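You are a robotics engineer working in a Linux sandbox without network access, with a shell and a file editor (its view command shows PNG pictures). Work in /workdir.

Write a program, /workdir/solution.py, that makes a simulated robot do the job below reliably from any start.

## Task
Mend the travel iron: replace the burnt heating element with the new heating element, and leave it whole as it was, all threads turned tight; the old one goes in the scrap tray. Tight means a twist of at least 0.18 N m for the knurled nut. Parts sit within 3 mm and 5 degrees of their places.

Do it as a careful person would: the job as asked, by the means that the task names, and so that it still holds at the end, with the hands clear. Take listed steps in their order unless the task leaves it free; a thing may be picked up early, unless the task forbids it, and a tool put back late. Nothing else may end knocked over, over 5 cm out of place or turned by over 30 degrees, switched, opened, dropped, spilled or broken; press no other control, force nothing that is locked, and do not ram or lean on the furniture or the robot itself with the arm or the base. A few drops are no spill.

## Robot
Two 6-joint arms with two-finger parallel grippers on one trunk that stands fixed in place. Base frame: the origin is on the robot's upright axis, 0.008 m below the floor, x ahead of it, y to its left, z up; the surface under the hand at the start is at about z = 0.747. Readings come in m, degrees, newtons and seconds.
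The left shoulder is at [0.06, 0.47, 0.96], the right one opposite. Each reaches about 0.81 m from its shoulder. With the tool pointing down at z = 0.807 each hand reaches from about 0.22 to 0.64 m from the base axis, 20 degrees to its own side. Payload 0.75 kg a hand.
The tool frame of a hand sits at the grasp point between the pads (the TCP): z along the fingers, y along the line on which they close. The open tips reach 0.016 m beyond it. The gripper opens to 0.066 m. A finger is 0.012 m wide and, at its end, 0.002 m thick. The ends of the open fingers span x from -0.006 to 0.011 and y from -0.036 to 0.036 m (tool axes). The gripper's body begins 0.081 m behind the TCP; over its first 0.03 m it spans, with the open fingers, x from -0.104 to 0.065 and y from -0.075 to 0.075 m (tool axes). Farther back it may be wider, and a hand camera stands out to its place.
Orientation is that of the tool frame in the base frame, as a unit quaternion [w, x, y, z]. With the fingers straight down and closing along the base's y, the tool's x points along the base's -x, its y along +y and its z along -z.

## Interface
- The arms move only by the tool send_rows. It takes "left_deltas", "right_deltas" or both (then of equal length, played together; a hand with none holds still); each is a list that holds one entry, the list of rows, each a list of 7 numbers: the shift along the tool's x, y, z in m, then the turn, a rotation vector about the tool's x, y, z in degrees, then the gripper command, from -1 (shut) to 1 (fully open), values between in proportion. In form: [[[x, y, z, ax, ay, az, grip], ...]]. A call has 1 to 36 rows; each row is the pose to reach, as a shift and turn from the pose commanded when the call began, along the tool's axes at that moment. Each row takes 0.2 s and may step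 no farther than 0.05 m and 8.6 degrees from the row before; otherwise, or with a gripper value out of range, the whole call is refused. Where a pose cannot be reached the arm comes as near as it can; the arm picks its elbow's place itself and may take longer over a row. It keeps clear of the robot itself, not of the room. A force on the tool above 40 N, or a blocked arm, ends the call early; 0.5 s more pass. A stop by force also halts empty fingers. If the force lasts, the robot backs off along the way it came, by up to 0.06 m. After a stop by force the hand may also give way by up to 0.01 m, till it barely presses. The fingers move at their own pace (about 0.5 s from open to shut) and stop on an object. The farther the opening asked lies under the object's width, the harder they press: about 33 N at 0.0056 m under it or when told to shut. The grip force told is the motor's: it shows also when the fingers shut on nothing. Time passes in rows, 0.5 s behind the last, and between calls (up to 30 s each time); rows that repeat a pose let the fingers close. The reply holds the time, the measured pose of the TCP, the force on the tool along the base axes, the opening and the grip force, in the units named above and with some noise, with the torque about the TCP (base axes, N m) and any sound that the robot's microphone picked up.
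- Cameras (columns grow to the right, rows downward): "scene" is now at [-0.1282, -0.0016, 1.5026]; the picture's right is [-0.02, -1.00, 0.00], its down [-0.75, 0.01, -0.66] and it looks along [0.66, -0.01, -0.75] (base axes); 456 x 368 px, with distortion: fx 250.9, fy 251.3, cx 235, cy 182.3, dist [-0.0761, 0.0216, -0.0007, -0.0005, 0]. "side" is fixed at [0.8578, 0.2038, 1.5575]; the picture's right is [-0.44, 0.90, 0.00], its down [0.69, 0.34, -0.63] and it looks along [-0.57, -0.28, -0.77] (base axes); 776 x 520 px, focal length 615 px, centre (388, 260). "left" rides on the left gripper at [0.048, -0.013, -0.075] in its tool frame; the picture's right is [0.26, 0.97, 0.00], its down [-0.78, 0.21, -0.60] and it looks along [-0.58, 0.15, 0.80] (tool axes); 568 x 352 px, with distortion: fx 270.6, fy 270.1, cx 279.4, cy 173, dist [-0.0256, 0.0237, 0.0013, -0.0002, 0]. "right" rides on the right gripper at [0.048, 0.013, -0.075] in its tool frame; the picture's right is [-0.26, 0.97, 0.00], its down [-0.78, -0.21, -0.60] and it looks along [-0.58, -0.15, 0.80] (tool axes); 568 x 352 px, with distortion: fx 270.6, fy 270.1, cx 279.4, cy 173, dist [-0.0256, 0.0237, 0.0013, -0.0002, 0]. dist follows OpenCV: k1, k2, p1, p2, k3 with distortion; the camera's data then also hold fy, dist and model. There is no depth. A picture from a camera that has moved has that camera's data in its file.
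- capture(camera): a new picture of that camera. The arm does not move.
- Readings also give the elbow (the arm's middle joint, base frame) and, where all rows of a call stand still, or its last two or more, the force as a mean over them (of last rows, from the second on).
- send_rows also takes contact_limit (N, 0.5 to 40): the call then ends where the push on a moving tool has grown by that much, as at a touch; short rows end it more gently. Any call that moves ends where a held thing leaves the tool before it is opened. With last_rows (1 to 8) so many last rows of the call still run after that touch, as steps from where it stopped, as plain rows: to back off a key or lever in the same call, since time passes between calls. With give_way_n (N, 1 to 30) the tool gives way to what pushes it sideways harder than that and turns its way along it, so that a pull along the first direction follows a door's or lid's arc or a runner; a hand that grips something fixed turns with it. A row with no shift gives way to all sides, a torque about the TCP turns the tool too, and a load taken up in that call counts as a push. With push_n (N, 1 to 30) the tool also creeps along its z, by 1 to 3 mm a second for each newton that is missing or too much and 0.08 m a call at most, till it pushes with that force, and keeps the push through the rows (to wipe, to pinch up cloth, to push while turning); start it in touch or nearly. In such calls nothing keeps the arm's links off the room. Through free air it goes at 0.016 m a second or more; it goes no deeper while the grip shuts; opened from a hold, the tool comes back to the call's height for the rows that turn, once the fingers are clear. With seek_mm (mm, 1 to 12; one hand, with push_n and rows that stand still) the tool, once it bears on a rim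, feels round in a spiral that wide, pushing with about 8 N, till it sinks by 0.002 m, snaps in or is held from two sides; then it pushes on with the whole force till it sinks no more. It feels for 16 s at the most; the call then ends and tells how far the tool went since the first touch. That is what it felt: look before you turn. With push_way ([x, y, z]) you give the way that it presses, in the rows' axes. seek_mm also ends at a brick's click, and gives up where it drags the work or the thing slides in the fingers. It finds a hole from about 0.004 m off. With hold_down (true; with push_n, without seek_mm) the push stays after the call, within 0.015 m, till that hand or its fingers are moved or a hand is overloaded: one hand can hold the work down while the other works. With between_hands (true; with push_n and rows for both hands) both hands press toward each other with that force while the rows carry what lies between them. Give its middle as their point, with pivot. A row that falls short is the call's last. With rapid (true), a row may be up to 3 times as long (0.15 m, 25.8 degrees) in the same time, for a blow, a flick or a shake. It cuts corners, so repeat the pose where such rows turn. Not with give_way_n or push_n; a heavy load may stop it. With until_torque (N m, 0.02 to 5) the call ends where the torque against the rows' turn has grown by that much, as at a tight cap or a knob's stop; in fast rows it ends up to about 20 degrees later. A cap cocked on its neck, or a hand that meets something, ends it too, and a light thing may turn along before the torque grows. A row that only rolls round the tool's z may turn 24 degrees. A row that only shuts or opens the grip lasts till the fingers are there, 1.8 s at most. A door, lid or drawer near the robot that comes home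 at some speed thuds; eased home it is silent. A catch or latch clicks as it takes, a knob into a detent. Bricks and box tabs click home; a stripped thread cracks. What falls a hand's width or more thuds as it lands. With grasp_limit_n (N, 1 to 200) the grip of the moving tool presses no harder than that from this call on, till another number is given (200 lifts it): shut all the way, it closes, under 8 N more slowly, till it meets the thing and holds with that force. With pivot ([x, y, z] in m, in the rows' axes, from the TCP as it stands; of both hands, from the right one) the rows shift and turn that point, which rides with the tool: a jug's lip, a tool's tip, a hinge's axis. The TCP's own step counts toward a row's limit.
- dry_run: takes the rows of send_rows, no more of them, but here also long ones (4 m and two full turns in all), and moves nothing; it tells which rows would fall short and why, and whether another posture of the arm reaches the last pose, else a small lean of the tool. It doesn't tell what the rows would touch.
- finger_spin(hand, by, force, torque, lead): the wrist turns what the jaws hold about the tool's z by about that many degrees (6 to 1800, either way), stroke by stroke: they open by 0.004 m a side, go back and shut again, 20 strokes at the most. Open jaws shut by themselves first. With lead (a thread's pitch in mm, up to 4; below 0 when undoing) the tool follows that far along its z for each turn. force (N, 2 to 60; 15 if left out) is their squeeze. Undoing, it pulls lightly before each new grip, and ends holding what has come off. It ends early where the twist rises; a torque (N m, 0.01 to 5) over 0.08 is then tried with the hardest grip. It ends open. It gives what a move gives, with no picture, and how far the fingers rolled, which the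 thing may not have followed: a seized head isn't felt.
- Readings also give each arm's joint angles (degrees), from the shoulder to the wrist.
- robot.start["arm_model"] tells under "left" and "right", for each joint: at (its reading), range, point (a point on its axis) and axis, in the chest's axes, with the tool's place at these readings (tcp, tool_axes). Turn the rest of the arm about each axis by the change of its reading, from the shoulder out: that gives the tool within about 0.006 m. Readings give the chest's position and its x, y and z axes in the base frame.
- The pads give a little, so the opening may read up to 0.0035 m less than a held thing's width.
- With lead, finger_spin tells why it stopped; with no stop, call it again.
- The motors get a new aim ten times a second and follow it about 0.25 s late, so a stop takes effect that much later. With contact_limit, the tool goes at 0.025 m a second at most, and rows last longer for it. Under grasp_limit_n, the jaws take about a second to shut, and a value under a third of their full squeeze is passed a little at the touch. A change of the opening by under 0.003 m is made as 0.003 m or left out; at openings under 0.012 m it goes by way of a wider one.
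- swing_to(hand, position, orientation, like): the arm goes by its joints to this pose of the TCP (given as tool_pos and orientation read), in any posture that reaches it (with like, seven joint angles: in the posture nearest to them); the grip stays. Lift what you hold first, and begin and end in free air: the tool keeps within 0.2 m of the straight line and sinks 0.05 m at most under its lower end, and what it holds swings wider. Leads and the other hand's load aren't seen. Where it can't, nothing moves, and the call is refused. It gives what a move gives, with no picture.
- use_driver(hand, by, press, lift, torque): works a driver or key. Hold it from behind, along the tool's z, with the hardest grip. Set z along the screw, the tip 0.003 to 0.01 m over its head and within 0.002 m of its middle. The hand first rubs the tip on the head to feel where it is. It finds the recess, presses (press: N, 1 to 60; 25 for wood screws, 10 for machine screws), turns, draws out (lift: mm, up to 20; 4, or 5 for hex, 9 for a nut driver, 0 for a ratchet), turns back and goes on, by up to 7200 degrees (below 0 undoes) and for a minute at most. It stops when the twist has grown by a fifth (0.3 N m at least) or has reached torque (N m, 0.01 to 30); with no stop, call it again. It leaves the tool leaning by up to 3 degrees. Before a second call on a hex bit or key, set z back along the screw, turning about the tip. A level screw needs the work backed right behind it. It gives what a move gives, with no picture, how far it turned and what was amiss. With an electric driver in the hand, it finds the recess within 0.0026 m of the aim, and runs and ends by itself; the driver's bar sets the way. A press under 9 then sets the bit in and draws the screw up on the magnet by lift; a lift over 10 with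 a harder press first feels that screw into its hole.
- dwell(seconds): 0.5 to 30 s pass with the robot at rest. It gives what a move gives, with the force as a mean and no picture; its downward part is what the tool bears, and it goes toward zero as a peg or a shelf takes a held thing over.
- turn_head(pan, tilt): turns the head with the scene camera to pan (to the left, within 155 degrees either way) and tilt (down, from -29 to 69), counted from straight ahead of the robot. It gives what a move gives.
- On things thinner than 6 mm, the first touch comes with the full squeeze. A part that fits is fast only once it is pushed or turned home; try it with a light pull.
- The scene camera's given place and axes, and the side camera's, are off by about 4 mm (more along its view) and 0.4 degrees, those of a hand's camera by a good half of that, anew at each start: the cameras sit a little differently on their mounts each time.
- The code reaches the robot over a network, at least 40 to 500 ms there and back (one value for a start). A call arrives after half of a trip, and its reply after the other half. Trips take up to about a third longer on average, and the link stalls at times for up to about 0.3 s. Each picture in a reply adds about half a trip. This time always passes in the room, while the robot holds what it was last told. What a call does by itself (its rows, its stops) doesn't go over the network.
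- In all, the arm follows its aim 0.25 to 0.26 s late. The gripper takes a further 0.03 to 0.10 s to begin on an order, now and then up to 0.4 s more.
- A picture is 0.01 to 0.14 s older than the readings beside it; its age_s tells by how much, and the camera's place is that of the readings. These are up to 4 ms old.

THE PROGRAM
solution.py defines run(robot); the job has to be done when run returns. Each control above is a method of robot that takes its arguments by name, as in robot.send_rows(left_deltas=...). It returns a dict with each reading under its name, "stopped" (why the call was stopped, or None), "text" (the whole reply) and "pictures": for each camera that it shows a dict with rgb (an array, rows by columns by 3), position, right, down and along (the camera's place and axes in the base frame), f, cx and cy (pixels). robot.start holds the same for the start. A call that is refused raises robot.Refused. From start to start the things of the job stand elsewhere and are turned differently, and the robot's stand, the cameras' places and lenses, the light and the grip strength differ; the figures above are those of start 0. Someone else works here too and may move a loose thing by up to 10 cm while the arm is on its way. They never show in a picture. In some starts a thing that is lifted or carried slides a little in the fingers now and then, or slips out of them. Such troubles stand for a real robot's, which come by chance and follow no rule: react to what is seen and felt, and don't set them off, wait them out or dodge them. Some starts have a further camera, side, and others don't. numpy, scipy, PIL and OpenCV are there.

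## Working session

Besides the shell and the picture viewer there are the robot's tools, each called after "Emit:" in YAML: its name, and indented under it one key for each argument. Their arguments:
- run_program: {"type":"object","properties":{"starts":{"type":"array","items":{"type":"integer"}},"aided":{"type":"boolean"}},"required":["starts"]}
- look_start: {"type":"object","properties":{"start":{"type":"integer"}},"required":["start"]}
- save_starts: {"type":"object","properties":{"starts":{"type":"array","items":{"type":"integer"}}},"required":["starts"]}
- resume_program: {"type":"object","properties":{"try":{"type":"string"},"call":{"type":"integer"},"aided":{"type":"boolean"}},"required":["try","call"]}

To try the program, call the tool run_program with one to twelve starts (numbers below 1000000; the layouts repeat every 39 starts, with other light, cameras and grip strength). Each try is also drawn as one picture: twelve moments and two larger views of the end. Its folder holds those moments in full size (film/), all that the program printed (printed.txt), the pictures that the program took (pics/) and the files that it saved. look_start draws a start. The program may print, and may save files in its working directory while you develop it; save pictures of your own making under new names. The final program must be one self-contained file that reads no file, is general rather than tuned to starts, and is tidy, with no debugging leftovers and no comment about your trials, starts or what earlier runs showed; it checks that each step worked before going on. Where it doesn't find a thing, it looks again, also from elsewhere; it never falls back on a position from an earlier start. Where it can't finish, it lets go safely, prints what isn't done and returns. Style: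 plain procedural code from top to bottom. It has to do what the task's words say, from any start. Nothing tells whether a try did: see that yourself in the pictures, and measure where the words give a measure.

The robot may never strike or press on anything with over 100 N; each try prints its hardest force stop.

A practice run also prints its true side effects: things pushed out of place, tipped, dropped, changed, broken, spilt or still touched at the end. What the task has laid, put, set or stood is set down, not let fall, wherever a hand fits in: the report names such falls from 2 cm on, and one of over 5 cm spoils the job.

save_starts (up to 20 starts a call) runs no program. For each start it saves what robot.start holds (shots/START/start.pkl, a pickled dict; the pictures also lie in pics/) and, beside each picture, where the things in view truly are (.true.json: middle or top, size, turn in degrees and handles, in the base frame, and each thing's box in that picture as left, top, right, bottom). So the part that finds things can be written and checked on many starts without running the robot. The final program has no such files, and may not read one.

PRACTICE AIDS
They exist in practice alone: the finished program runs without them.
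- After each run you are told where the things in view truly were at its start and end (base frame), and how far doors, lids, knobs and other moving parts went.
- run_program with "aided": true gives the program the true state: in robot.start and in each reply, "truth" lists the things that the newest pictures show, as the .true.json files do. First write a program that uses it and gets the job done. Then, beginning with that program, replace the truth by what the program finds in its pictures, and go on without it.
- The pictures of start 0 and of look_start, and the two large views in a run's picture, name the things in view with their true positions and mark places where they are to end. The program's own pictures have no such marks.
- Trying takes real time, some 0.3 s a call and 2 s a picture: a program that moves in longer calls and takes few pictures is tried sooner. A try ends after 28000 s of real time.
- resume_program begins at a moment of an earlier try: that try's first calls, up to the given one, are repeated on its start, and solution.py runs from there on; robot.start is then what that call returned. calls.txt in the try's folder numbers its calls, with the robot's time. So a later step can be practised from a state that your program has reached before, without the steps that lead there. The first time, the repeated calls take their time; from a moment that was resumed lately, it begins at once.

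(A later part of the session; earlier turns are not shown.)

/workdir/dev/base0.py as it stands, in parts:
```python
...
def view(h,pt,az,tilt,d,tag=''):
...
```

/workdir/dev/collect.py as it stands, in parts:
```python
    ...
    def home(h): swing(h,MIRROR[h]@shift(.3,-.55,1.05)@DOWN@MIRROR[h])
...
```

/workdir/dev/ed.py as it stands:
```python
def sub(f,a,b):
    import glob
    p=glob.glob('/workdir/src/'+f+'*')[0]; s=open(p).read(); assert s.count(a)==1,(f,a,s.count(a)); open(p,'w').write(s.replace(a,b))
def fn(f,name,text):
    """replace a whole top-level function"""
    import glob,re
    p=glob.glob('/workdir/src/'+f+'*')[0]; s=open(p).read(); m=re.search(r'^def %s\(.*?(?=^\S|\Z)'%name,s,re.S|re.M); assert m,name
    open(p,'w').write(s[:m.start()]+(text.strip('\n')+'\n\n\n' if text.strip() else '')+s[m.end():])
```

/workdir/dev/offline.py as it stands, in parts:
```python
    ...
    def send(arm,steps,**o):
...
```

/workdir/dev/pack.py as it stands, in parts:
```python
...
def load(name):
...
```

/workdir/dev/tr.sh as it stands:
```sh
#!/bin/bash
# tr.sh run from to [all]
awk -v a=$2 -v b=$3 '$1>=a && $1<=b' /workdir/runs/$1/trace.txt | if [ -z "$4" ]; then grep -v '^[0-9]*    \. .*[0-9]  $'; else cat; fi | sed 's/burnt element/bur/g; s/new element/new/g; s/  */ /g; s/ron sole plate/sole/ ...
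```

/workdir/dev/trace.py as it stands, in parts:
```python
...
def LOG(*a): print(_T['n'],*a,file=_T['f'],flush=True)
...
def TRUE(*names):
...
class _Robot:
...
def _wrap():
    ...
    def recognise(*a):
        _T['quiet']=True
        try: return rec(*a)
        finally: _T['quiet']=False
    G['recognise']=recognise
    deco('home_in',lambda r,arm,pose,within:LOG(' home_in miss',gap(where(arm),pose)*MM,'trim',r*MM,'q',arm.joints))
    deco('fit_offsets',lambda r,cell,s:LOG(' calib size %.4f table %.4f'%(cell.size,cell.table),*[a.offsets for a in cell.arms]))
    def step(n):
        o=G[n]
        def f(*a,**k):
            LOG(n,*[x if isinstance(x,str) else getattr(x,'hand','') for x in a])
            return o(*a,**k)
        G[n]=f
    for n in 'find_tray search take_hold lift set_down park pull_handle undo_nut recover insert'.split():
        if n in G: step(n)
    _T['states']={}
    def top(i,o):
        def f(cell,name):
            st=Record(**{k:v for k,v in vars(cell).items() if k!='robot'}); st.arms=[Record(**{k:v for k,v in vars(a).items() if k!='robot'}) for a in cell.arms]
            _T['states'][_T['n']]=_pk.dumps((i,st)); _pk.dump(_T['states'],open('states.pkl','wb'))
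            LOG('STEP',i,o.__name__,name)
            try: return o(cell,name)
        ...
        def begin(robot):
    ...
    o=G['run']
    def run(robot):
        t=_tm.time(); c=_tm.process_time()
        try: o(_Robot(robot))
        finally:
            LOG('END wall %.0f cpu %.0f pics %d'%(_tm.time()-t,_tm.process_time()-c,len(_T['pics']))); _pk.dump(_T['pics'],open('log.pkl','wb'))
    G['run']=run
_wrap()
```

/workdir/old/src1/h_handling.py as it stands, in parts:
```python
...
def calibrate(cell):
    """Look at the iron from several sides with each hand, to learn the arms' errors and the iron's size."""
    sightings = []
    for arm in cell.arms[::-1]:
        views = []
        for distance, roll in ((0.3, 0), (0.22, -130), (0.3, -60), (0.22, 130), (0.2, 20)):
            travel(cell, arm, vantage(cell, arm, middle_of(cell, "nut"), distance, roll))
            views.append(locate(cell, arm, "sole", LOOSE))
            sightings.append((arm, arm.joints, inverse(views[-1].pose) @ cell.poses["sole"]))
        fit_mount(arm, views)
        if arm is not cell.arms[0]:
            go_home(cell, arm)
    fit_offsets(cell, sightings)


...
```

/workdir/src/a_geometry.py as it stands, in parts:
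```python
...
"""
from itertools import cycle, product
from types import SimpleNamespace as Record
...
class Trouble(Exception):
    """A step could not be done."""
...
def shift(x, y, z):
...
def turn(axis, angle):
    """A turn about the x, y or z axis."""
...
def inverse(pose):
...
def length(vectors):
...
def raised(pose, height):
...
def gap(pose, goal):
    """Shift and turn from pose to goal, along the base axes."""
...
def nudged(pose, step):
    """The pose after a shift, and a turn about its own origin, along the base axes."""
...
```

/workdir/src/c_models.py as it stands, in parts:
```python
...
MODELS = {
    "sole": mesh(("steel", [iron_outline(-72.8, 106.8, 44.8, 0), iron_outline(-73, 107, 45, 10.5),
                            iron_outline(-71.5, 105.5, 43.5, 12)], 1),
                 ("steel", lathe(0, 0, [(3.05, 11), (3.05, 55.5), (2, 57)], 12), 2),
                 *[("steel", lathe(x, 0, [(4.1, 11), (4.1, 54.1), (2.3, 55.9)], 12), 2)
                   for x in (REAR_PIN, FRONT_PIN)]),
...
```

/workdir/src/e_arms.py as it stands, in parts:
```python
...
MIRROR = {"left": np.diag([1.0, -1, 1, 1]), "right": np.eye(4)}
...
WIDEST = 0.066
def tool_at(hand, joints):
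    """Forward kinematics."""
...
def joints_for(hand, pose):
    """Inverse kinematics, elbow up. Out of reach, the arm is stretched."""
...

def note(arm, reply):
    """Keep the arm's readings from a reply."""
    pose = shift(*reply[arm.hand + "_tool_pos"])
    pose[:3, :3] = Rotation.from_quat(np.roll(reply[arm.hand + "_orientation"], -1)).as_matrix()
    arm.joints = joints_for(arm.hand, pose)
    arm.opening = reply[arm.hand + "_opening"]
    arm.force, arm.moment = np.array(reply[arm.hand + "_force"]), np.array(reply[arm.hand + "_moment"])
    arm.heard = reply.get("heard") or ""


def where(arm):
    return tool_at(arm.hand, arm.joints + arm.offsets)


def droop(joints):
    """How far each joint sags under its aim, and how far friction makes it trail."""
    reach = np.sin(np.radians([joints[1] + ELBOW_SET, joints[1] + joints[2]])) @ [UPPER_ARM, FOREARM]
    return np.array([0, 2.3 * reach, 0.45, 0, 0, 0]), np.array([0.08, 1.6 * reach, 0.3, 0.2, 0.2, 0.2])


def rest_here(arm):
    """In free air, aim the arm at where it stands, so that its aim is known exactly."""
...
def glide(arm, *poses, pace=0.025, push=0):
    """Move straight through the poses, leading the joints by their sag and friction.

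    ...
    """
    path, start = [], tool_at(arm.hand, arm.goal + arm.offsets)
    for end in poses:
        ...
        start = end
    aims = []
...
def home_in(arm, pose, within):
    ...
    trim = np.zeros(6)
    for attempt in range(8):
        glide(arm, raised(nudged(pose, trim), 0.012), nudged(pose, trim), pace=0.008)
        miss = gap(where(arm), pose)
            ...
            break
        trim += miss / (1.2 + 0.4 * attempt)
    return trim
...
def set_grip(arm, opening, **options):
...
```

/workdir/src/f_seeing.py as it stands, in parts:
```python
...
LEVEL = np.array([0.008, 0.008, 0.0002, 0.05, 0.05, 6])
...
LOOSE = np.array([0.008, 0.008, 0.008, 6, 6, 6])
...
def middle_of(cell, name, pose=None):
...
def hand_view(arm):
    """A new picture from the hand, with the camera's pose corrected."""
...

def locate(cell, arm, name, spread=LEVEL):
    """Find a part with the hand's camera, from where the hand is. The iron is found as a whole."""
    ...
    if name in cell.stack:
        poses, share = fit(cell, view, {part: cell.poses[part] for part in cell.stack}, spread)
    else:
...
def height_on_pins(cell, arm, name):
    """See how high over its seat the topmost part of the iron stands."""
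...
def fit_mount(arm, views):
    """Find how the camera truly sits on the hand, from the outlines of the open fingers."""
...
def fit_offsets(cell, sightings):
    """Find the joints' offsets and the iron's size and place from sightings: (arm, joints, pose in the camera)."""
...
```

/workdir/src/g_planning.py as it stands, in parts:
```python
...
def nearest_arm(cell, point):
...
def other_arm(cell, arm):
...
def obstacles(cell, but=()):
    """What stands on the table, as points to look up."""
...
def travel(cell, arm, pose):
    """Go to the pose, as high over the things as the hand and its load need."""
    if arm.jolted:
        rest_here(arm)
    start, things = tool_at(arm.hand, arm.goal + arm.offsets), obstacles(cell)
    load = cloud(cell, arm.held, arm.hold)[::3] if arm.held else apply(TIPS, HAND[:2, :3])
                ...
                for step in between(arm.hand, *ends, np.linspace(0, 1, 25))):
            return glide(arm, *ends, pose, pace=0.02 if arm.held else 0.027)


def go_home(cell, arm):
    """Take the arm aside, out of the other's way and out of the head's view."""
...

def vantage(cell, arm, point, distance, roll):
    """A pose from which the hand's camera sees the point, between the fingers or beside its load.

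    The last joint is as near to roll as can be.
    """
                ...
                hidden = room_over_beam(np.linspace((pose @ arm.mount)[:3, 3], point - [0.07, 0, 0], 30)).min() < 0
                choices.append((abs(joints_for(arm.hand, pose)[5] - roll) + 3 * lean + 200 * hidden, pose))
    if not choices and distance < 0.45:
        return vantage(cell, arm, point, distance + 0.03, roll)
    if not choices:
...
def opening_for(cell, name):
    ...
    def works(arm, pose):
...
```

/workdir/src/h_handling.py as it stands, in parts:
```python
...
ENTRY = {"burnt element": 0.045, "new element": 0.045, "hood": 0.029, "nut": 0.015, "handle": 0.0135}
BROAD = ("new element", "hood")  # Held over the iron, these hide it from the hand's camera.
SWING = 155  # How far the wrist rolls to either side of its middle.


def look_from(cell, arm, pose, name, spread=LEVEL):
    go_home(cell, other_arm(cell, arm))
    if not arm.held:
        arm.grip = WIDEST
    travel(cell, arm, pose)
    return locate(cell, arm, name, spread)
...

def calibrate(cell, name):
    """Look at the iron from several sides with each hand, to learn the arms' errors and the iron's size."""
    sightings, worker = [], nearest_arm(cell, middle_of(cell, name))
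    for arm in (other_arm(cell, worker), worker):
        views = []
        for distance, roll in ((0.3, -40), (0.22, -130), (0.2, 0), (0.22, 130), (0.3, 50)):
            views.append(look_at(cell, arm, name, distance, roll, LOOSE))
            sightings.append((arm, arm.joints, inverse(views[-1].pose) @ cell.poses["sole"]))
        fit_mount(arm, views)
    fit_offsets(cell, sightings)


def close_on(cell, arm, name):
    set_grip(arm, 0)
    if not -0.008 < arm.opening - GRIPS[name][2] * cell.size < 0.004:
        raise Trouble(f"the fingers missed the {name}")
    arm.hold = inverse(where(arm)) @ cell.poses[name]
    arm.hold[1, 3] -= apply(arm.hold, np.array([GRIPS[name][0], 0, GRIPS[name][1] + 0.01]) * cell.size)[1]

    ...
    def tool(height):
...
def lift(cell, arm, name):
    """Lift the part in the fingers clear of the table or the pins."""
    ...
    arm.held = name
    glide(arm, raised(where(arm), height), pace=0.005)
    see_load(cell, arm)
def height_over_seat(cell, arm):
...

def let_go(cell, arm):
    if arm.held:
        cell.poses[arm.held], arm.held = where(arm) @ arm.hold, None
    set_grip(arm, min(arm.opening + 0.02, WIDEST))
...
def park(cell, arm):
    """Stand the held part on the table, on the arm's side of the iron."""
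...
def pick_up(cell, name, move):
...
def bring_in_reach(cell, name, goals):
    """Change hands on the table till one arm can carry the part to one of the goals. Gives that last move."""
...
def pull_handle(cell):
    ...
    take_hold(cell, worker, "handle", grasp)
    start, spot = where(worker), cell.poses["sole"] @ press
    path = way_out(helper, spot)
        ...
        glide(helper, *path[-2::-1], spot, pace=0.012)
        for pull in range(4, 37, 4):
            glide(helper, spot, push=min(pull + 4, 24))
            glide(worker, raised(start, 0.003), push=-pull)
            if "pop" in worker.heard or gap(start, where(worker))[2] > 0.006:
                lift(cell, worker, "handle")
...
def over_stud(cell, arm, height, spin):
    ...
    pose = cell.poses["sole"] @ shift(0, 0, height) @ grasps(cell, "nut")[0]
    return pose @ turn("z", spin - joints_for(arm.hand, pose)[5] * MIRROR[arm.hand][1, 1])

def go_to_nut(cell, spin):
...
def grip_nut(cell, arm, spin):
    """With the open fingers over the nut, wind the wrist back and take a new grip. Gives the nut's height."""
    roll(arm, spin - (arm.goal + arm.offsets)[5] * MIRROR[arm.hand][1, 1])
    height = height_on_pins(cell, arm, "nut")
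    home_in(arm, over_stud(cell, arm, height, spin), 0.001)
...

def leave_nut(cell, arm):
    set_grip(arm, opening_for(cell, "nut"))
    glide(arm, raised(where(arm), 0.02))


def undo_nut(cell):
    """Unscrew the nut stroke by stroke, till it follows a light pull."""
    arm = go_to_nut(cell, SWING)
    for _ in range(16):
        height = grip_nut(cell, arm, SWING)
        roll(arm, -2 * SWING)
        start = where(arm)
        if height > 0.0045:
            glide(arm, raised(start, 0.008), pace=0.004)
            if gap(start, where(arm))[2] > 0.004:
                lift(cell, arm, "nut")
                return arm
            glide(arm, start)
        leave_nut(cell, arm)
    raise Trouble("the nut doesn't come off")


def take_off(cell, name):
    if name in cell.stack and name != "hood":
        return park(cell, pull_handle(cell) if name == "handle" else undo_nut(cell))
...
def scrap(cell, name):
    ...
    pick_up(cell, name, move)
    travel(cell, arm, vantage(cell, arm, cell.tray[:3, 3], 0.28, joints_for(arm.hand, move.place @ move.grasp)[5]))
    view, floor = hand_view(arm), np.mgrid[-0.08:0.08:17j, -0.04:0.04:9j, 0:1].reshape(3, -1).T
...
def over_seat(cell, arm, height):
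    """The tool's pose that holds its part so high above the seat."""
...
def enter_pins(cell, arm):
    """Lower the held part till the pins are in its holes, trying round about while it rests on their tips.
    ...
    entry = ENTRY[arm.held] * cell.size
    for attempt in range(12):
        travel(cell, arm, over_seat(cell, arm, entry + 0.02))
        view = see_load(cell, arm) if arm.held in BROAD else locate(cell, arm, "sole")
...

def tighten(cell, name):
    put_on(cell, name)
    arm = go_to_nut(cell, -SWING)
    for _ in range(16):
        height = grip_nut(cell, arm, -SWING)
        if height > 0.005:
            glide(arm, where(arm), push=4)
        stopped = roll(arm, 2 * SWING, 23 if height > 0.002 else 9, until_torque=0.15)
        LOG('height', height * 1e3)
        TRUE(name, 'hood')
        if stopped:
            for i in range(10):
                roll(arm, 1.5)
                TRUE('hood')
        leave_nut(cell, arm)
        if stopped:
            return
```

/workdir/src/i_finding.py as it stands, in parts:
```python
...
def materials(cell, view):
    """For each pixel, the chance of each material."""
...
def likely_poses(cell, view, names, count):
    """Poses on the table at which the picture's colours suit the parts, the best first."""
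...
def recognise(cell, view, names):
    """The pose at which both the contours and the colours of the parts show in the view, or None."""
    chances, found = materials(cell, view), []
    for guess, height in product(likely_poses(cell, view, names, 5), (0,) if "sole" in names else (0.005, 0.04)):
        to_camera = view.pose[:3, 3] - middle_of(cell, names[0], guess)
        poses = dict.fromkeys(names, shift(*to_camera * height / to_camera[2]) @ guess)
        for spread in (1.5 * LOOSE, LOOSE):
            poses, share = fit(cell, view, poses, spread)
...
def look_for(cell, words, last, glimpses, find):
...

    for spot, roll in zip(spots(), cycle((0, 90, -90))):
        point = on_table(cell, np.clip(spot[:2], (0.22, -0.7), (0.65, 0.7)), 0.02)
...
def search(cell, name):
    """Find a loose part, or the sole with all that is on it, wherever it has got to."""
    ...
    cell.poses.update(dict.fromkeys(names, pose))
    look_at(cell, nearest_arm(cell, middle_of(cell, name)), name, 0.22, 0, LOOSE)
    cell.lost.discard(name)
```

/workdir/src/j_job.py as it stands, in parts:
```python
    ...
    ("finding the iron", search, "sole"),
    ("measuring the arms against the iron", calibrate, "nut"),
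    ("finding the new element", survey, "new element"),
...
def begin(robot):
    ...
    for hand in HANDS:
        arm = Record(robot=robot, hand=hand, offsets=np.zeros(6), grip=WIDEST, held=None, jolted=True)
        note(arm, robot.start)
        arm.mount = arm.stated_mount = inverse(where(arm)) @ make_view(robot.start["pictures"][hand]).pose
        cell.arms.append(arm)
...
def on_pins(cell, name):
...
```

```bash
cd /workdir && cat > dev/a_home.py <<'E'
import pickle,numpy as np,sys,glob
np.set_printoptions(precision=2,suppress=True,linewidth=200)
for r in sorted(glob.glob('runs/'+sys.argv[1]+'*')):
    O=pickle.load(open(r+'/home.pkl','rb'))
    for n in sorted({o[0] for o in O}):
        E=np.array([o[3]-o[1] for o in O if o[0]==n]); G=np.array([o[5] for o in O if o[0]==n]); S=np.array([o[4]-o[3] for o in O if o[0]==n])[:3]
        print(r[9:],n,'joint err',E.mean(0),'sd',E.std(0),'xyz',G.mean(0)[:3]*1e3,G.std(0)[:3]*1e3,'settle',abs(S).max(0))
    print(O[0][1])
E
python3 dev/a_home.py 024
```

```text
start0 A joint err [-0.   -0.03 -0.05 -0.22 -0.01 -0.02] sd [0.06 0.13 0.23 0.06 0.25 0.11] xyz [0.78 0.19 0.48] [0.39 0.24 0.41] settle [0.06 0.06 0.08 0.15 0.1  0.02]
start0 B joint err [-0.02 -0.03  0.    0.08 -0.07 -0.09] sd [0.04 0.13 0.15 0.09 0.18 0.19] xyz [ 0.02 -0.3   0.24] [0.36 0.35 0.56] settle [0.   0.   0.01 0.   0.02 0.  ]
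start0 C joint err [-0.03  0.02 -0.03  0.05  0.01 -0.06] sd [0.05 0.09 0.16 0.22 0.19 0.22] xyz [ 0.11 -0.03 -0.04] [0.55 0.29 0.58] settle [0. 0. 0. 0. 0. 0.]
start0 D joint err [ 0.12  0.07 -0.12 -0.03  0.13  0.1 ] sd [0.07 0.09 0.15 0.14 0.16 0.14] xyz [-0.66 -0.57  0.08] [0.28 0.32 0.4 ] settle [0. 0. 0. 0. 0. 0.]
[ 55.89  27.24  76.14  -0.    76.62 155.89]
start17 A joint err [-0.06 -0.11  0.    0.21 -0.16 -0.07] sd [0.08 0.26 0.46 0.05 0.31 0.11] xyz [ 0.13 -0.62  0.88] [0.9  1.   0.94] settle [0. 0. 0. 0. 0. 0.]
start17 B joint err [-0.01 -0.11  0.04  0.09 -0.08 -0.08] sd [0.09 0.15 0.31 0.09 0.26 0.24] xyz [-0.07 -0.18  0.64] [0.47 0.89 1.06] settle [0.03 0.09 0.09 0.2  0.   0.08]
start17 C joint err [-0.01  0.03 -0.11  0.09  0.02 -0.12] sd [0.07 0.14 0.15 0.14 0.1  0.18] xyz [ 0.06 -0.47  0.27] [0.52 0.6  0.85] settle [0.   0.   0.01 0.   0.02 0.  ]
start17 D joint err [ 0.19  0.07 -0.2  -0.05  0.12  0.12] sd [0.11 0.12 0.21 0.1  0.19 0.23] xyz [-0.93 -1.16  0.41] [0.79 0.66 0.67] settle [0. 0. 0. 0. 0. 0.]
[ 55.89  27.24  76.14  -0.    76.62 155.89]
```

```bash
cd /workdir && dev/tr.sh 023_start17 429 440 all | grep " \. " | cut -c1-100; python3 - <<'E'
import sys; sys.path.insert(0,'dev')
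from ed import *
fn('e','where','''
def where(arm):
    return tool_at(arm.hand, arm.joints + arm.offsets)


def meant(arm):
    """Where the tool was last sent."""
    return tool_at(arm.hand, arm.goal + arm.offsets)
''')
fn('e','rest_here','''
def renew_aim(arm):
    """In free air, tell the arm its aim outright: rows only add to the last one, so their errors add up."""
    pose = tool_at(arm.hand, arm.aim)
    with suppress(arm.robot.Refused):
        note(arm, arm.robot.swing_to(
            hand=arm.hand, position=pose[:3, 3].tolist(), like=np.insert(arm.aim, 2, 0).tolist(),
            orientation=np.roll(Rotation.from_matrix(pose[:3, :3]).as_quat(), 1).tolist()))
        arm.jolted = False
''')
sub('a','from itertools','from contextlib import suppress\nfrom itertools')
sub('e','[], tool_at(arm.hand, arm.goal + arm.offsets)','[], meant(arm)')
sub('e','''    for attempt in range(8):
        glide(arm, raised(nudged(pose, trim), 0.012), nudged(pose, trim), pace=0.008)''','''    for attempt in range(12):
        glide(arm, raised(nudged(pose, trim), 0.012), nudged(pose, trim), pace=0.005)''')
sub('e','trim += miss / (1.2 + 0.4 * attempt)','trim += miss / (1.3 + 0.6 * attempt)')
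sub('g','''        rest_here(arm)
    start, things = tool_at(arm.hand, arm.goal + arm.offsets), obstacles(cell)''','''        renew_aim(arm)
    start, things = meant(arm), obstacles(cell)''')
sub('g','''            return glide(arm, *ends, pose, pace=0.02 if arm.held else 0.027)
''','''            break
    glide(arm, *ends, pose, pace=0.02 if arm.held else 0.027)
    renew_aim(arm)
''')
sub('f','def locate(cell, arm, name, spread=LEVEL):','def locate(cell, arm, name):')
sub('f','for part in cell.stack}, spread)','for part in cell.stack}, LEVEL)')
fn('h','look_from','''
def go_to(cell, arm, pose):
    """Go to the pose with the other arm out of the way; an empty hand opens."""
    go_home(cell, other_arm(cell, arm))
    if not arm.held:
        arm.grip = WIDEST
    travel(cell, arm, pose)


def look_from(cell, arm, pose, name):
    go_to(cell, arm, pose)
    locate(cell, arm, name)
''')
fn('h','look_at','''
def look_at(cell, arm, name, roll):
    look_from(cell, arm, vantage(cell, arm, middle_of(cell, name), 0.22, roll), name)
''')
fn('h','calibrate','''
def calibrate(cell, name):
    """Look at the iron from several sides with each hand, to learn the arms' errors and the iron's size."""
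    sightings, worker = [], nearest_arm(cell, middle_of(cell, name))
    for arm in (other_arm(cell, worker), worker):
        views = []
        for distance, roll in ((0.3, -40), (0.22, -130), (0.2, 0), (0.22, 130), (0.3, 50)):
            go_to(cell, arm, vantage(cell, arm, middle_of(cell, "nut"), distance, roll))
            views.append(hand_view(arm))
            pose = recognise(cell, views[-1], cell.stack)
            if pose is None:
                cell.lost.add(name)
                raise Trouble("the iron is not where it was")
            cell.poses.update(dict.fromkeys(cell.stack, pose))
            sightings.append((arm, arm.joints, inverse(views[-1].pose) @ pose))
        fit_mount(arm, views)
    fit_offsets(cell, sightings)
''')
sub('h','glide(arm, raised(where(arm), height), pace=0.005)','glide(arm, raised(meant(arm), height), pace=0.005)')
fn('h','let_go','''
def ease(arm):
    """Stop pressing down."""
    glide(arm, raised(meant(arm), gap(meant(arm), where(arm))[2]))


def let_go(cell, arm):
    if arm.held:
        cell.poses[arm.held], arm.held = where(arm) @ arm.hold, None
    start = raised(meant(arm), gap(meant(arm), where(arm))[2])
    set_grip(arm, min(arm.opening + 0.02, WIDEST))
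    glide(arm, raised(start @ shift(0, 0, -0.025), 0.002), raised(start @ shift(0, 0, -0.03), 0.03), pace=0.01)
    set_grip(arm, WIDEST)
''')
fn('h','ease','')
sub('h','''    let_go(cell, arm)
    set_grip(arm, WIDEST)
    locate(cell, arm, name)''','''    let_go(cell, arm)
    locate(cell, arm, name)''')
sub('h','start, spot = where(worker), cell','start, spot = meant(worker), cell')
sub('h','range(4, 37, 4)','range(4, 33, 4)')
sub('h','gap(start, where(worker))[2] > 0.006','height_over_seat(cell, worker) > 0.007')
sub('h','''    finally:
''','''    finally:
        glide(worker, meant(worker))
''')
fn('h','leave_nut','''
def leave_nut(cell, arm):
    if arm.push:
        glide(arm, meant(arm))
    set_grip(arm, opening_for(cell, "nut"))
    glide(arm, raised(meant(arm), 0.02))
''')
fn('h','undo_nut','''
def undo_nut(cell):
    """Unscrew the nut stroke by stroke, till it follows a light pull."""
    arm = go_to_nut(cell, SWING)
    for _ in range(16):
        height = grip_nut(cell, arm, SWING)
        roll(arm, -2 * SWING)
        TRUE('nut', 'hood')
        if height > 0.0045:
            start, level = meant(arm), where(arm)[2, 3]
            glide(arm, raised(start, 0.008), pace=0.004)
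            LOG('pull', height * 1e3, (where(arm)[2, 3] - level) * 1e3)
            if where(arm)[2, 3] > level + 0.004:
                lift(cell, arm, "nut")
                return arm
            glide(arm, start)
        leave_nut(cell, arm)
    raise Trouble("the nut doesn't come off")
''')
fn('h','put_on','''
def press_home(arm, pose):
    """Press harder and harder, till the fit snaps or the arm's force limit is near."""
    for push in range(6, 37, 3):
        glide(arm, pose, push=push)
        if "snap" in arm.heard or length(arm.force) > 33:
            break
    glide(arm, pose)


def put_on(cell, name):
    """Put a part on the iron's pins, unless it is on them already."""
    if name in cell.stack:
        return
    move = bring_in_reach(cell, name, [cell.poses["sole"]])
    arm, seated = move.arm, move.place @ move.grasp
    wrist = joints_for(arm.hand, seated)[5]
    look_from(cell, arm, raised(seated, ENTRY[name] + 0.025), "sole")
    pick_up(cell, name, move)
    if name in BROAD:
        # A view past the load only tells whether the iron was moved; the empty hand's is finer.
        finer = dict(cell.poses)
        look_at(cell, arm, "sole", wrist)
        if length(gap(finer["sole"], cell.poses["sole"])[:3]) < 0.005:
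            cell.poses = finer
    if name == "nut":
        arm.hold = arm.hold @ turn("z", -SWING - wrist * MIRROR[arm.hand][1, 1])
    trim = enter_pins(cell, arm)
    if name == "nut":
        roll(arm, 2 * SWING, until_torque=SNUG)
    elif name == "handle":
        press_home(arm, nudged(over_seat(cell, arm, 0), trim))
    else:
        glide(arm, nudged(over_seat(cell, arm, -0.005), trim), pace=0.003)
    height = height_over_seat(cell, arm)
    if name != "nut" and height > 0.005:
        raise Trouble(f"the {name} doesn't reach its seat")
    let_go(cell, arm)
    cell.stack.append(name)
    cell.poses[name] = raised(cell.poses["sole"], height if name == "nut" else 0)
    LOG('height', height * 1e3, height_on_pins(cell, arm, name) * 1e3)
    if name != "nut":
        cell.poses[name] = cell.poses["sole"]
    TRUE(name, 'hood')
''')
fn('h','tighten','''
def tighten(cell, name):
    """Run the nut down and turn it tight, leaning on it so that the iron doesn't turn along."""
    put_on(cell, name)
    arm, snug = go_to_nut(cell, -SWING), False
    for _ in range(20):
        height = grip_nut(cell, arm, -SWING)
        down = height < 0.003
        last = snug and down
        glide(arm, meant(arm), push=18 if last else 7)
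        if last:
            stopped = roll(arm, 25, 1, until_torque=TIGHT)
        else:
            stopped = roll(arm, 2 * SWING, 9 if down else 23, until_torque=SNUG)
        LOG('height', height * 1e3, height_over_seat(cell, arm) * 1e3)
        TRUE(name, 'hood')
        snug = "torque" in (stopped or "")
        if snug and not down:
            roll(arm, -SWING - spin_of(arm))
        leave_nut(cell, arm)
        if last and snug:
            return
    raise Trouble("the nut doesn't get tight")
''')
sub('h','''    roll(arm, spin - (arm.goal + arm.offsets)[5] * MIRROR[arm.hand][1, 1])
''','''    roll(arm, spin - spin_of(arm, meant(arm)))
''')
sub('h','spin_of(arm))','spin_of(arm, meant(arm)))')
sub('h','spin - joints_for(arm.hand, pose)[5] * MIRROR[arm.hand][1, 1])','spin - spin_of(arm, pose))')
sub('h','''    wrist = joints_for(arm.hand, seated)[5]
''','')
sub('h','"sole", wrist)','"sole", spin_of(arm, seated))')
sub('h','wrist * MIRROR[arm.hand][1, 1])','spin_of(arm, seated))')
sub('h','joints_for(arm.hand, move.place @ move.grasp)[5]','spin_of(arm, move.place @ move.grasp)')
sub('h','name, roll):\n    look_from(cell, arm, vantage(cell, arm, middle_of(cell, name), 0.22, roll)','name, spin):\n    look_from(cell, arm, vantage(cell, arm, middle_of(cell, name), 0.22, spin)')
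sub('h','for distance, roll in','for distance, spin in'); sub('h','distance, roll))','distance, spin))')
sub('g','distance, roll):','distance, spin):'); sub('g','The last joint is as near to roll as can be.','The wrist is rolled as near to spin as can be.')
sub('g','abs(joints_for(arm.hand, pose)[5] - roll)','abs(spin_of(arm, pose) - spin)'); sub('g','0.03, roll)','0.03, spin)')
sub('e','def note(','''def spin_of(arm, pose):
    """How far the last joint is rolled from its middle at this pose, clockwise as seen along the tool."""
    return joints_for(arm.hand, pose)[5] * MIRROR[arm.hand][1, 1]


def note(''')
sub('h','''SWING = 155''','''SNUG, TIGHT = 0.13, 0.35  # N m
SWING = 155''')
sub('i','''    for spot, roll in zip''','''    for spot, spin in zip''')
sub('i','''        go_home(cell, other_arm(cell, arm))
        arm.grip = WIDEST
        travel(cell, arm, vantage(cell, arm, point, 0.33, roll))
''','''        go_to(cell, arm, vantage(cell, arm, point, 0.33, spin))
''')
sub('i','''    chances, found = materials(cell, view), []
    for guess, height in product(likely_poses(cell, view, names, 5), (0,) if "sole" in names else (0.005, 0.04)):
        to_camera = view.pose[:3, 3] - middle_of(cell, names[0], guess)
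        poses = dict.fromkeys(names, shift(*to_camera * height / to_camera[2]) @ guess)
''','''    chances, found, guesses = materials(cell, view), [], [cell.poses[name] for name in names[:1] if name in cell.poses]
    for guess, height in product(likely_poses(cell, view, names, 5), (0,) if "sole" in names else (0.005, 0.04)):
        to_camera = view.pose[:3, 3] - middle_of(cell, names[0], guess)
        guesses.append(shift(*to_camera * height / to_camera[2]) @ guess)
    for guess in guesses:
        poses = dict.fromkeys(names, guess)
''')
sub('i','name, 0.22, 0, LOOSE)','name, 0)')
sub('i','''    look_at(cell, nearest_arm''','''    if name != "sole":
        look_at(cell, nearest_arm''')
sub('j','calibrate, "nut"','calibrate, "sole"')
sub('j','''        arm = Record(robot=robot, hand=hand, offsets=np.zeros(6), grip=WIDEST, held=None, jolted=True)
        note(arm, robot.start)
''','''        arm = Record(robot=robot, hand=hand, offsets=np.zeros(6), slack=0, push=0, jolted=True, grip=WIDEST, held=None)
        note(arm, robot.start)
        arm.aim = arm.goal = arm.joints
''')
fn('j','recover','''
def empty_hand(cell, arm):
    if arm.held and arm.opening > 0.008:
        park(cell, arm)
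    elif arm.grip < WIDEST:
        cell.lost |= {arm.held} - {None}
        let_go(cell, arm)


def recover(cell):
    """After trouble, empty the hands and find what has been lost."""
    for arm in cell.arms:
        empty_hand(cell, arm)
    for name in [name for name in MODELS if name in cell.lost]:
        search(cell, name)
        if name not in cell.stack and on_pins(cell, name):
            cell.stack.append(name)
            cell.poses[name] = cell.poses["sole"]


def persist(cell, words, step, name):
    """Try a step till it works. Tells whether it did."""
    for _ in range(7):
        try:
            recover(cell)
            step(cell, name)
            return True
        except (Trouble, cell.robot.Refused) as trouble:
            print(f"While {words}: {trouble}")
    return False
''')
fn('j','run','''
def run(robot):
    cell = begin(robot)
    for number, step in enumerate(STEPS):
        if not persist(cell, *step):
            print("Not done:", "; ".join(words for words, _, _ in STEPS[number:]))
            break
    else:
        print("The iron is mended.")
    for arm in cell.arms:
        with suppress(Trouble, robot.Refused):
            empty_hand(cell, arm)
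        with suppress(Trouble, robot.Refused):
            go_home(cell, arm)
''')
E
cat > dev/x_undo.py <<'E'
def check_tight(cell,name):
    arm=go_to_nut(cell,0); grip_nut(cell,arm,0); glide(arm,meant(arm),push=18); TRUE('nut','hood')
    for i in range(8):
        roll(arm,1); send(arm,np.zeros((3,6)))
        TRUE('nut','hood')
    for i in range(22):
        roll(arm,-1.5); TRUE('nut')
    TRUE('hood')
    for i in range(45):
        roll(arm,1.5); TRUE('nut')
    TRUE('hood')
    leave_nut(cell,arm)
STEPS=STEPS[:11]+(('check',check_tight,'nut'),)
E
python3 dev/build.py dev/x_undo.py dev/trace.py resume=022_start17:279
```

```text
429 . l t955 [319.5 76. 840.8] q5 -36.1 F [-3.4, 6.0, 12.7] Mz -0.02 op21.6 32.9 
430 . l t957 [319.2 76.4 840.7] q5 -36.1 F [-1.6, 1.2, 18.3] Mz 0.02 op21.6 32.9 
431 . l t958 [319.5 76.3 840.1] q5 -36.1 F [0.0, 1.4, 21.7] Mz 0.04 op21.6 33.0 HEARD snap
432 . l t959 [319.6 76.3 840. ] q5 -36.1 F [0.7, 1.1, 30.1] Mz -0.01 op21.6 33.3 
433 . l t961 [319.7 76.4 840. ] q5 -36.1 F [0.7, -1.4, 33.6] Mz 0.01 op21.6 33.3 
434 . l t962 [319.7 76.7 839.2] q5 -36.0 F [2.1, -1.8, 34.3] Mz 0.01 op21.3 33.3 
435 . l t964 [319.8 76.7 839.2] q5 -36.0 F [0.0, 2.3, 37.3] Mz 0.08 op21.3 33.0 
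436 . l t966 [319.2 76.4 839.1] q5 -36.1 F [6.5, -9.3, -2.9] Mz -0.05 op21.3 32.6 
437 . l t968 [318.6 76.7 839.1] q5 -36.1 F [3.2, -4.7, -5.0] Mz 0.01 op41.2 0.1 
438 . l t970 [317.9 75.5 897.8] q5 -35.9 F [2.9, -3.8, -5.1] Mz 0.02 op41.2 0.1 
439 . l t971 [317.4 75.8 898.1] q5 -35.9 F [0.4, -0.5, -5.4] Mz -0.02 op66.1 0.0 
1567 lines
undefined set() unused set()
```

Emit:
resume_program:
  try: "022_start17"
  call: 279
  aided: true

```text
start 17: the program ran to its end; ended at 1397 s after 367 calls; force stops 0; side effects: none; picture: runs/025_start17/film.png
truly, at the start (base frame, m): travel iron sole plate middle [0.331, 0.058, 0.773], turned -77.0 degrees; new heating element middle [0.376, -0.245, 0.764], turned -40.0 degrees; travel iron hood middle [0.331, 0.058, 0.773], turned -77.0 degrees; knurled nut middle [0.327, 0.075, 0.795], turned 12.0 degrees; travel iron handle middle [0.328, 0.071, 0.819], turned -77.0 degrees; scrap top [0.336, 0.315, 0.75], turned -81.0 degrees; scrap tray middle [0.336, 0.315, 0.751], turned -81.0 degrees; spares tray middle [0.345, -0.219, 0.751], turned -94.0 degrees
truly, at the end (base frame, m): travel iron sole plate middle [0.328, 0.055, 0.773], turned -75.0 degrees; travel iron hood middle [0.329, 0.055, 0.773], turned -75.0 degrees; knurled nut middle [0.324, 0.072, 0.793], turned 28.0 degrees; travel iron handle middle [0.446, 0.199, 0.777], turned 81.0 degrees; burnt heating element middle [0.335, 0.312, 0.757], turned -81.0 degrees; scrap top [0.336, 0.315, 0.75], turned -81.0 degrees; small orange t-shirt middle [0.559, 0.652, 0.779], its own corners (two of the hem, then the upper outer ends) [[0.476, 0.639, 0.751], [0.544, 0.655, 0.75], [0.601, 0.546, 0.749], [0.504, 0.727, 0.749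]], the middle of its top edge [0.635, 0.623, 0.753], 20% lying open; scrap tray middle [0.336, 0.315, 0.751], turned -81.0 degrees; ironing tub middle [0.643, 0.637, 0.782], turned -92.0 degrees
While starting the nut on its thread: stopped in row 8 (left hand): the held thing left the tool; the commanded pose is now the measured one
While starting the nut on its thread: the nut is not where it was
While starting the nut on its thread: the fingers met something on their way to the nut
While starting the nut on its thread: the fingers met something on their way to the nut
The iron is mended.
```

```bash
cd /workdir && dev/tr.sh 025_start17 279 420 | grep -v "candidate\|recover\|CAUGHT" | cut -c1-130 | head -90
```

```text
282 STEP 9 put_on nut
285 fit 0 sole+new+hood 0.65 [-2.3 -1.1 0.2 -0. 0. 0.3] tilt0.1 ERR [ 4.9 -0.2 -0.1] -0 t0
285 take_hold left nut 
288 fit 1 nut 0.65 [ 0.5 -0.3 -0.6 0.5 0.3 -0. ] tilt0.6 ERR [ 5.3 -0.7 -0.7] 26 t0
288 fit 1 nut 0.65 [ 0.5 -0.4 -0.2 0. 0. 0. ] tilt0.0 ERR [ 5.2 -0.9 -0.3] 26 t0
292 home_in miss [-0.1 0.2 1. 0. 0.1 0.1] trim [-2.5 0.5 -1.2 -0.1 0.4 -0.2] q [ 6.2 5.1 150.8 -1. 25. 53.3]
294 lift left nut
295 . l t685 [263.2 449.7 792.1] q5 52.8 F [-1.1, 0.8, -1.4] Mz 0.08 op0.0 23.2 STOP stopped in row 8 (left hand): the held thing 
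295 TROUBLE stopped in row 8 (left hand): the held thing left the tool; the commanded pose is now the measured one
298 search nut
306 fit 3 nut 0.69 [-3.5 -1.1 3.4 -3.5 6.6 -0.6] tilt4.0 ERR [ 4.5 -2. -2.6] -115 t0
306 fit 3 nut 0.65 [ 1.2 1.1 -0.2 -0. 0. 0.4] tilt0.0 ERR [ 5.7 -0.9 -0.2] -115 t0
306 STEP 9 put_on nut
311 fit 4 sole+new+hood 0.64 [-0.6 -0.5 0.1 0. 0. 0.2] tilt0.1 ERR [ 4.3 -0.7 0. ] -0 t0
311 take_hold left nut 
315 fit 5 nut 0.05 [ 4.6 -0.6 2.4 -0.1 -0.3 -0.1] tilt0.3 ERR [ 47.3 -81.5 2.2] -101 t0
315 fit 5 nut 0.05 [ 5.5 -0.9 0. -0. -0. 0. ] tilt0.0 ERR [ 48.2 -81.8 -0. ] -101 t0
315 TROUBLE the nut is not where it was
315 search nut
322 fit 7 nut 0.71 [ 1.6 -1.8 1.3 -2.1 -1.8 0.1] tilt6.0 ERR [ 4.5 -1.8 -2.4] -90 t0
322 fit 7 nut 0.66 [ 0.8 1.5 -0.1 -0. 0. -0. ] tilt0.0 ERR [ 5.3 -0.3 -0.2] -90 t0
322 STEP 9 put_on nut
326 fit 8 sole+new+hood 0.64 [ 1.9 0.6 0.4 -0. 0. -0.2] tilt0.1 ERR [ 6.2 -0.1 0.4] -0 t0
326 take_hold left nut 
331 fit 9 nut 0.70 [ 3.2 0.6 4.6 -1.1 -1.9 0.2] tilt2.2 ERR [8.5 0.3 4.4] -90 t0
331 fit 9 nut 0.54 [ 0.7 0. 0.1 0. -0. -1.4] tilt0.0 ERR [ 6. -0.2 0. ] -91 t0
331 fit 9 nut 0.54 [-2.5 -0.5 0.2 -0. -0. 0. ] tilt0.0 ERR [ 6. -0.2 0.1] -89 t0
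344 home_in miss [ 2.6 -1.8 -41.2 -0.2 -0.4 -0.6] trim [ 7.6 0.2 -138.4 -2.9 -4.7 -0.9] q [-21.4 -12. 155.1 1.3 36.8 154.3]
345 TROUBLE the fingers met something on their way to the nut
350 STEP 9 put_on nut
355 fit 10 sole+new+hood 0.62 [ 0.1 -0.2 0.2 -0. 0. -0. ] tilt0.1 ERR [ 6.3 -0.3 0.6] -0 t0
355 take_hold left nut 
360 fit 11 nut 0.66 [-0.7 -0.1 0.3 -1.5 9.8 -0.3] tilt8.3 ERR [7.8 0.2 4.7] -89 t0
360 fit 11 nut 0.57 [-2.5 -0.6 0.2 0. -0. -1.4] tilt0.0 ERR [ 6. -0.3 0.1] -91 t0
373 home_in miss [ 2.6 0.5 -11.7 0.3 -0.3 -0.1] trim [ -2.7 -1.5 -39.1 -0. 0.4 -0.1] q [-19.1 1.5 150. -1.1 38.2 157.7]
374 TROUBLE the fingers met something on their way to the nut
377 STEP 9 put_on nut
381 fit 12 sole+new+hood 0.67 [-2.2 -0.4 -0.1 -0. 0. -0. ] tilt0.1 ERR [ 4.1 -0.7 0.5] -0 t0
381 take_hold left nut 
385 fit 13 nut 0.63 [-3.4 0.5 -2.9 -8. -1. 0.3] tilt12.7 ERR [4.5 0.7 1.8] -90 t0
385 fit 13 nut 0.55 [ 0.8 0.3 0.4 -0. 0. -0.1] tilt0.0 ERR [5.3 1. 0.3] -90 t0
389 home_in miss [-0.8 -0.3 -1.5 -0.2 0.1 -0.3] trim [-3.2 -0.7 -6.2 -1.6 0.2 0.1] q [-26.7 6.3 149. 9.3 37. -98.9]
391 lift left nut
393 fit 14 nut 0.46 [-0.9 1.2 -0.1 0. 0. 0. ] tilt13.2 ERR [4.1 2.7 3.1] -86 t7
393 fit 14 nut 0.62 [ 0.5 -1.3 -3.3 0.5 0. 0.1] tilt12.9 ERR [ 5.4 0.2 -0.1] -86 t7
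399 fit 15 nut 0.58 [ 0. 0.1 -0. -0. -0. 0. ] tilt1.4 ERR [ 4.8 -0.4 -0.1] 156 t6
399 fit 15 nut 0.63 [-0. 0.3 -0.1 -4.3 -0.3 -0.2] tilt3.2 ERR [ 4.7 -0.2 -0.3] 156 t6
399 fit 15 sole+new+hood 0.61 [ 0.8 -1.4 0. -0. -0. -0. ] tilt0.1 ERR [ 4.9 -2. 0.5] -0 t0
404 home_in miss [-0.6 0.2 0.1 -0. 0.1 0.2] trim [-0.3 0.3 -0.7 0.1 0.1 -0. ] q [ 56. 33.9 85.7 -1.6 61.5 153.1]
404 true avel iron hood [0.33, 0.063, 0.773] -77.0 0 [0.756, 0.791]
404 true knurled nut [0.326, 0.079, 0.813] 125.0 7 [0.805, 0.822]
405 entered 15.1 [ 0.1 1. 5.6 0.1 0. -0.2]
405 true avel iron hood [0.33, 0.063, 0.773] -77.0 0 [0.756, 0.791]
405 true knurled nut [0.326, 0.08, 0.8] 125.0 0 [0.794, 0.807]
410 fit 16 sole+new+hood+nut 0.67 [ 1.8 -1.1 -0.2 -0. -0. -0.3] tilt0.1 ERR [ 5.7 -1.1 0.4] 0 t0
410 fit 16 nut 0.64 [ 0.2 0. 1. 0. -0. 0. ] tilt0.1 ERR [ 6.2 -1.3 0.1] 106 t0
410 height 4.5753298199489585 5.5707770465110995
410 true avel iron hood [0.331, 0.062, 0.773] -78.0 0 [0.756, 0.791]
410 true knurled nut [0.327, 0.079, 0.799] 176.0 0 [0.793, 0.806]
410 STEP 10 tighten nut
415 fit 17 sole+new+hood+nut 0.59 [-0.7 -0.2 -0.1 -0. -0. -0.2] tilt0.0 ERR [ 5. -1.3 0.3] 0 t0
418 fit 18 sole+new+hood+nut 0.58 [-0. 0.1 0.1 -0. -0. 0.1] tilt0.0 ERR [ 4.9 -1.2 0.3] 0 t0
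418 fit 18 nut 0.61 [ 0.3 0. 0.4 -0. 0. -0. ] tilt0.0 ERR [ 5.6 -1.4 0.5] 106 t0
419 home_in miss [-0.2 0.5 -0.6 -0.1 -0.2 -0.3] trim [0. 0. 0. 0. 0. 0.] q [ 55.7 35.5 86.4 -0.9 59.2 153.1]
```

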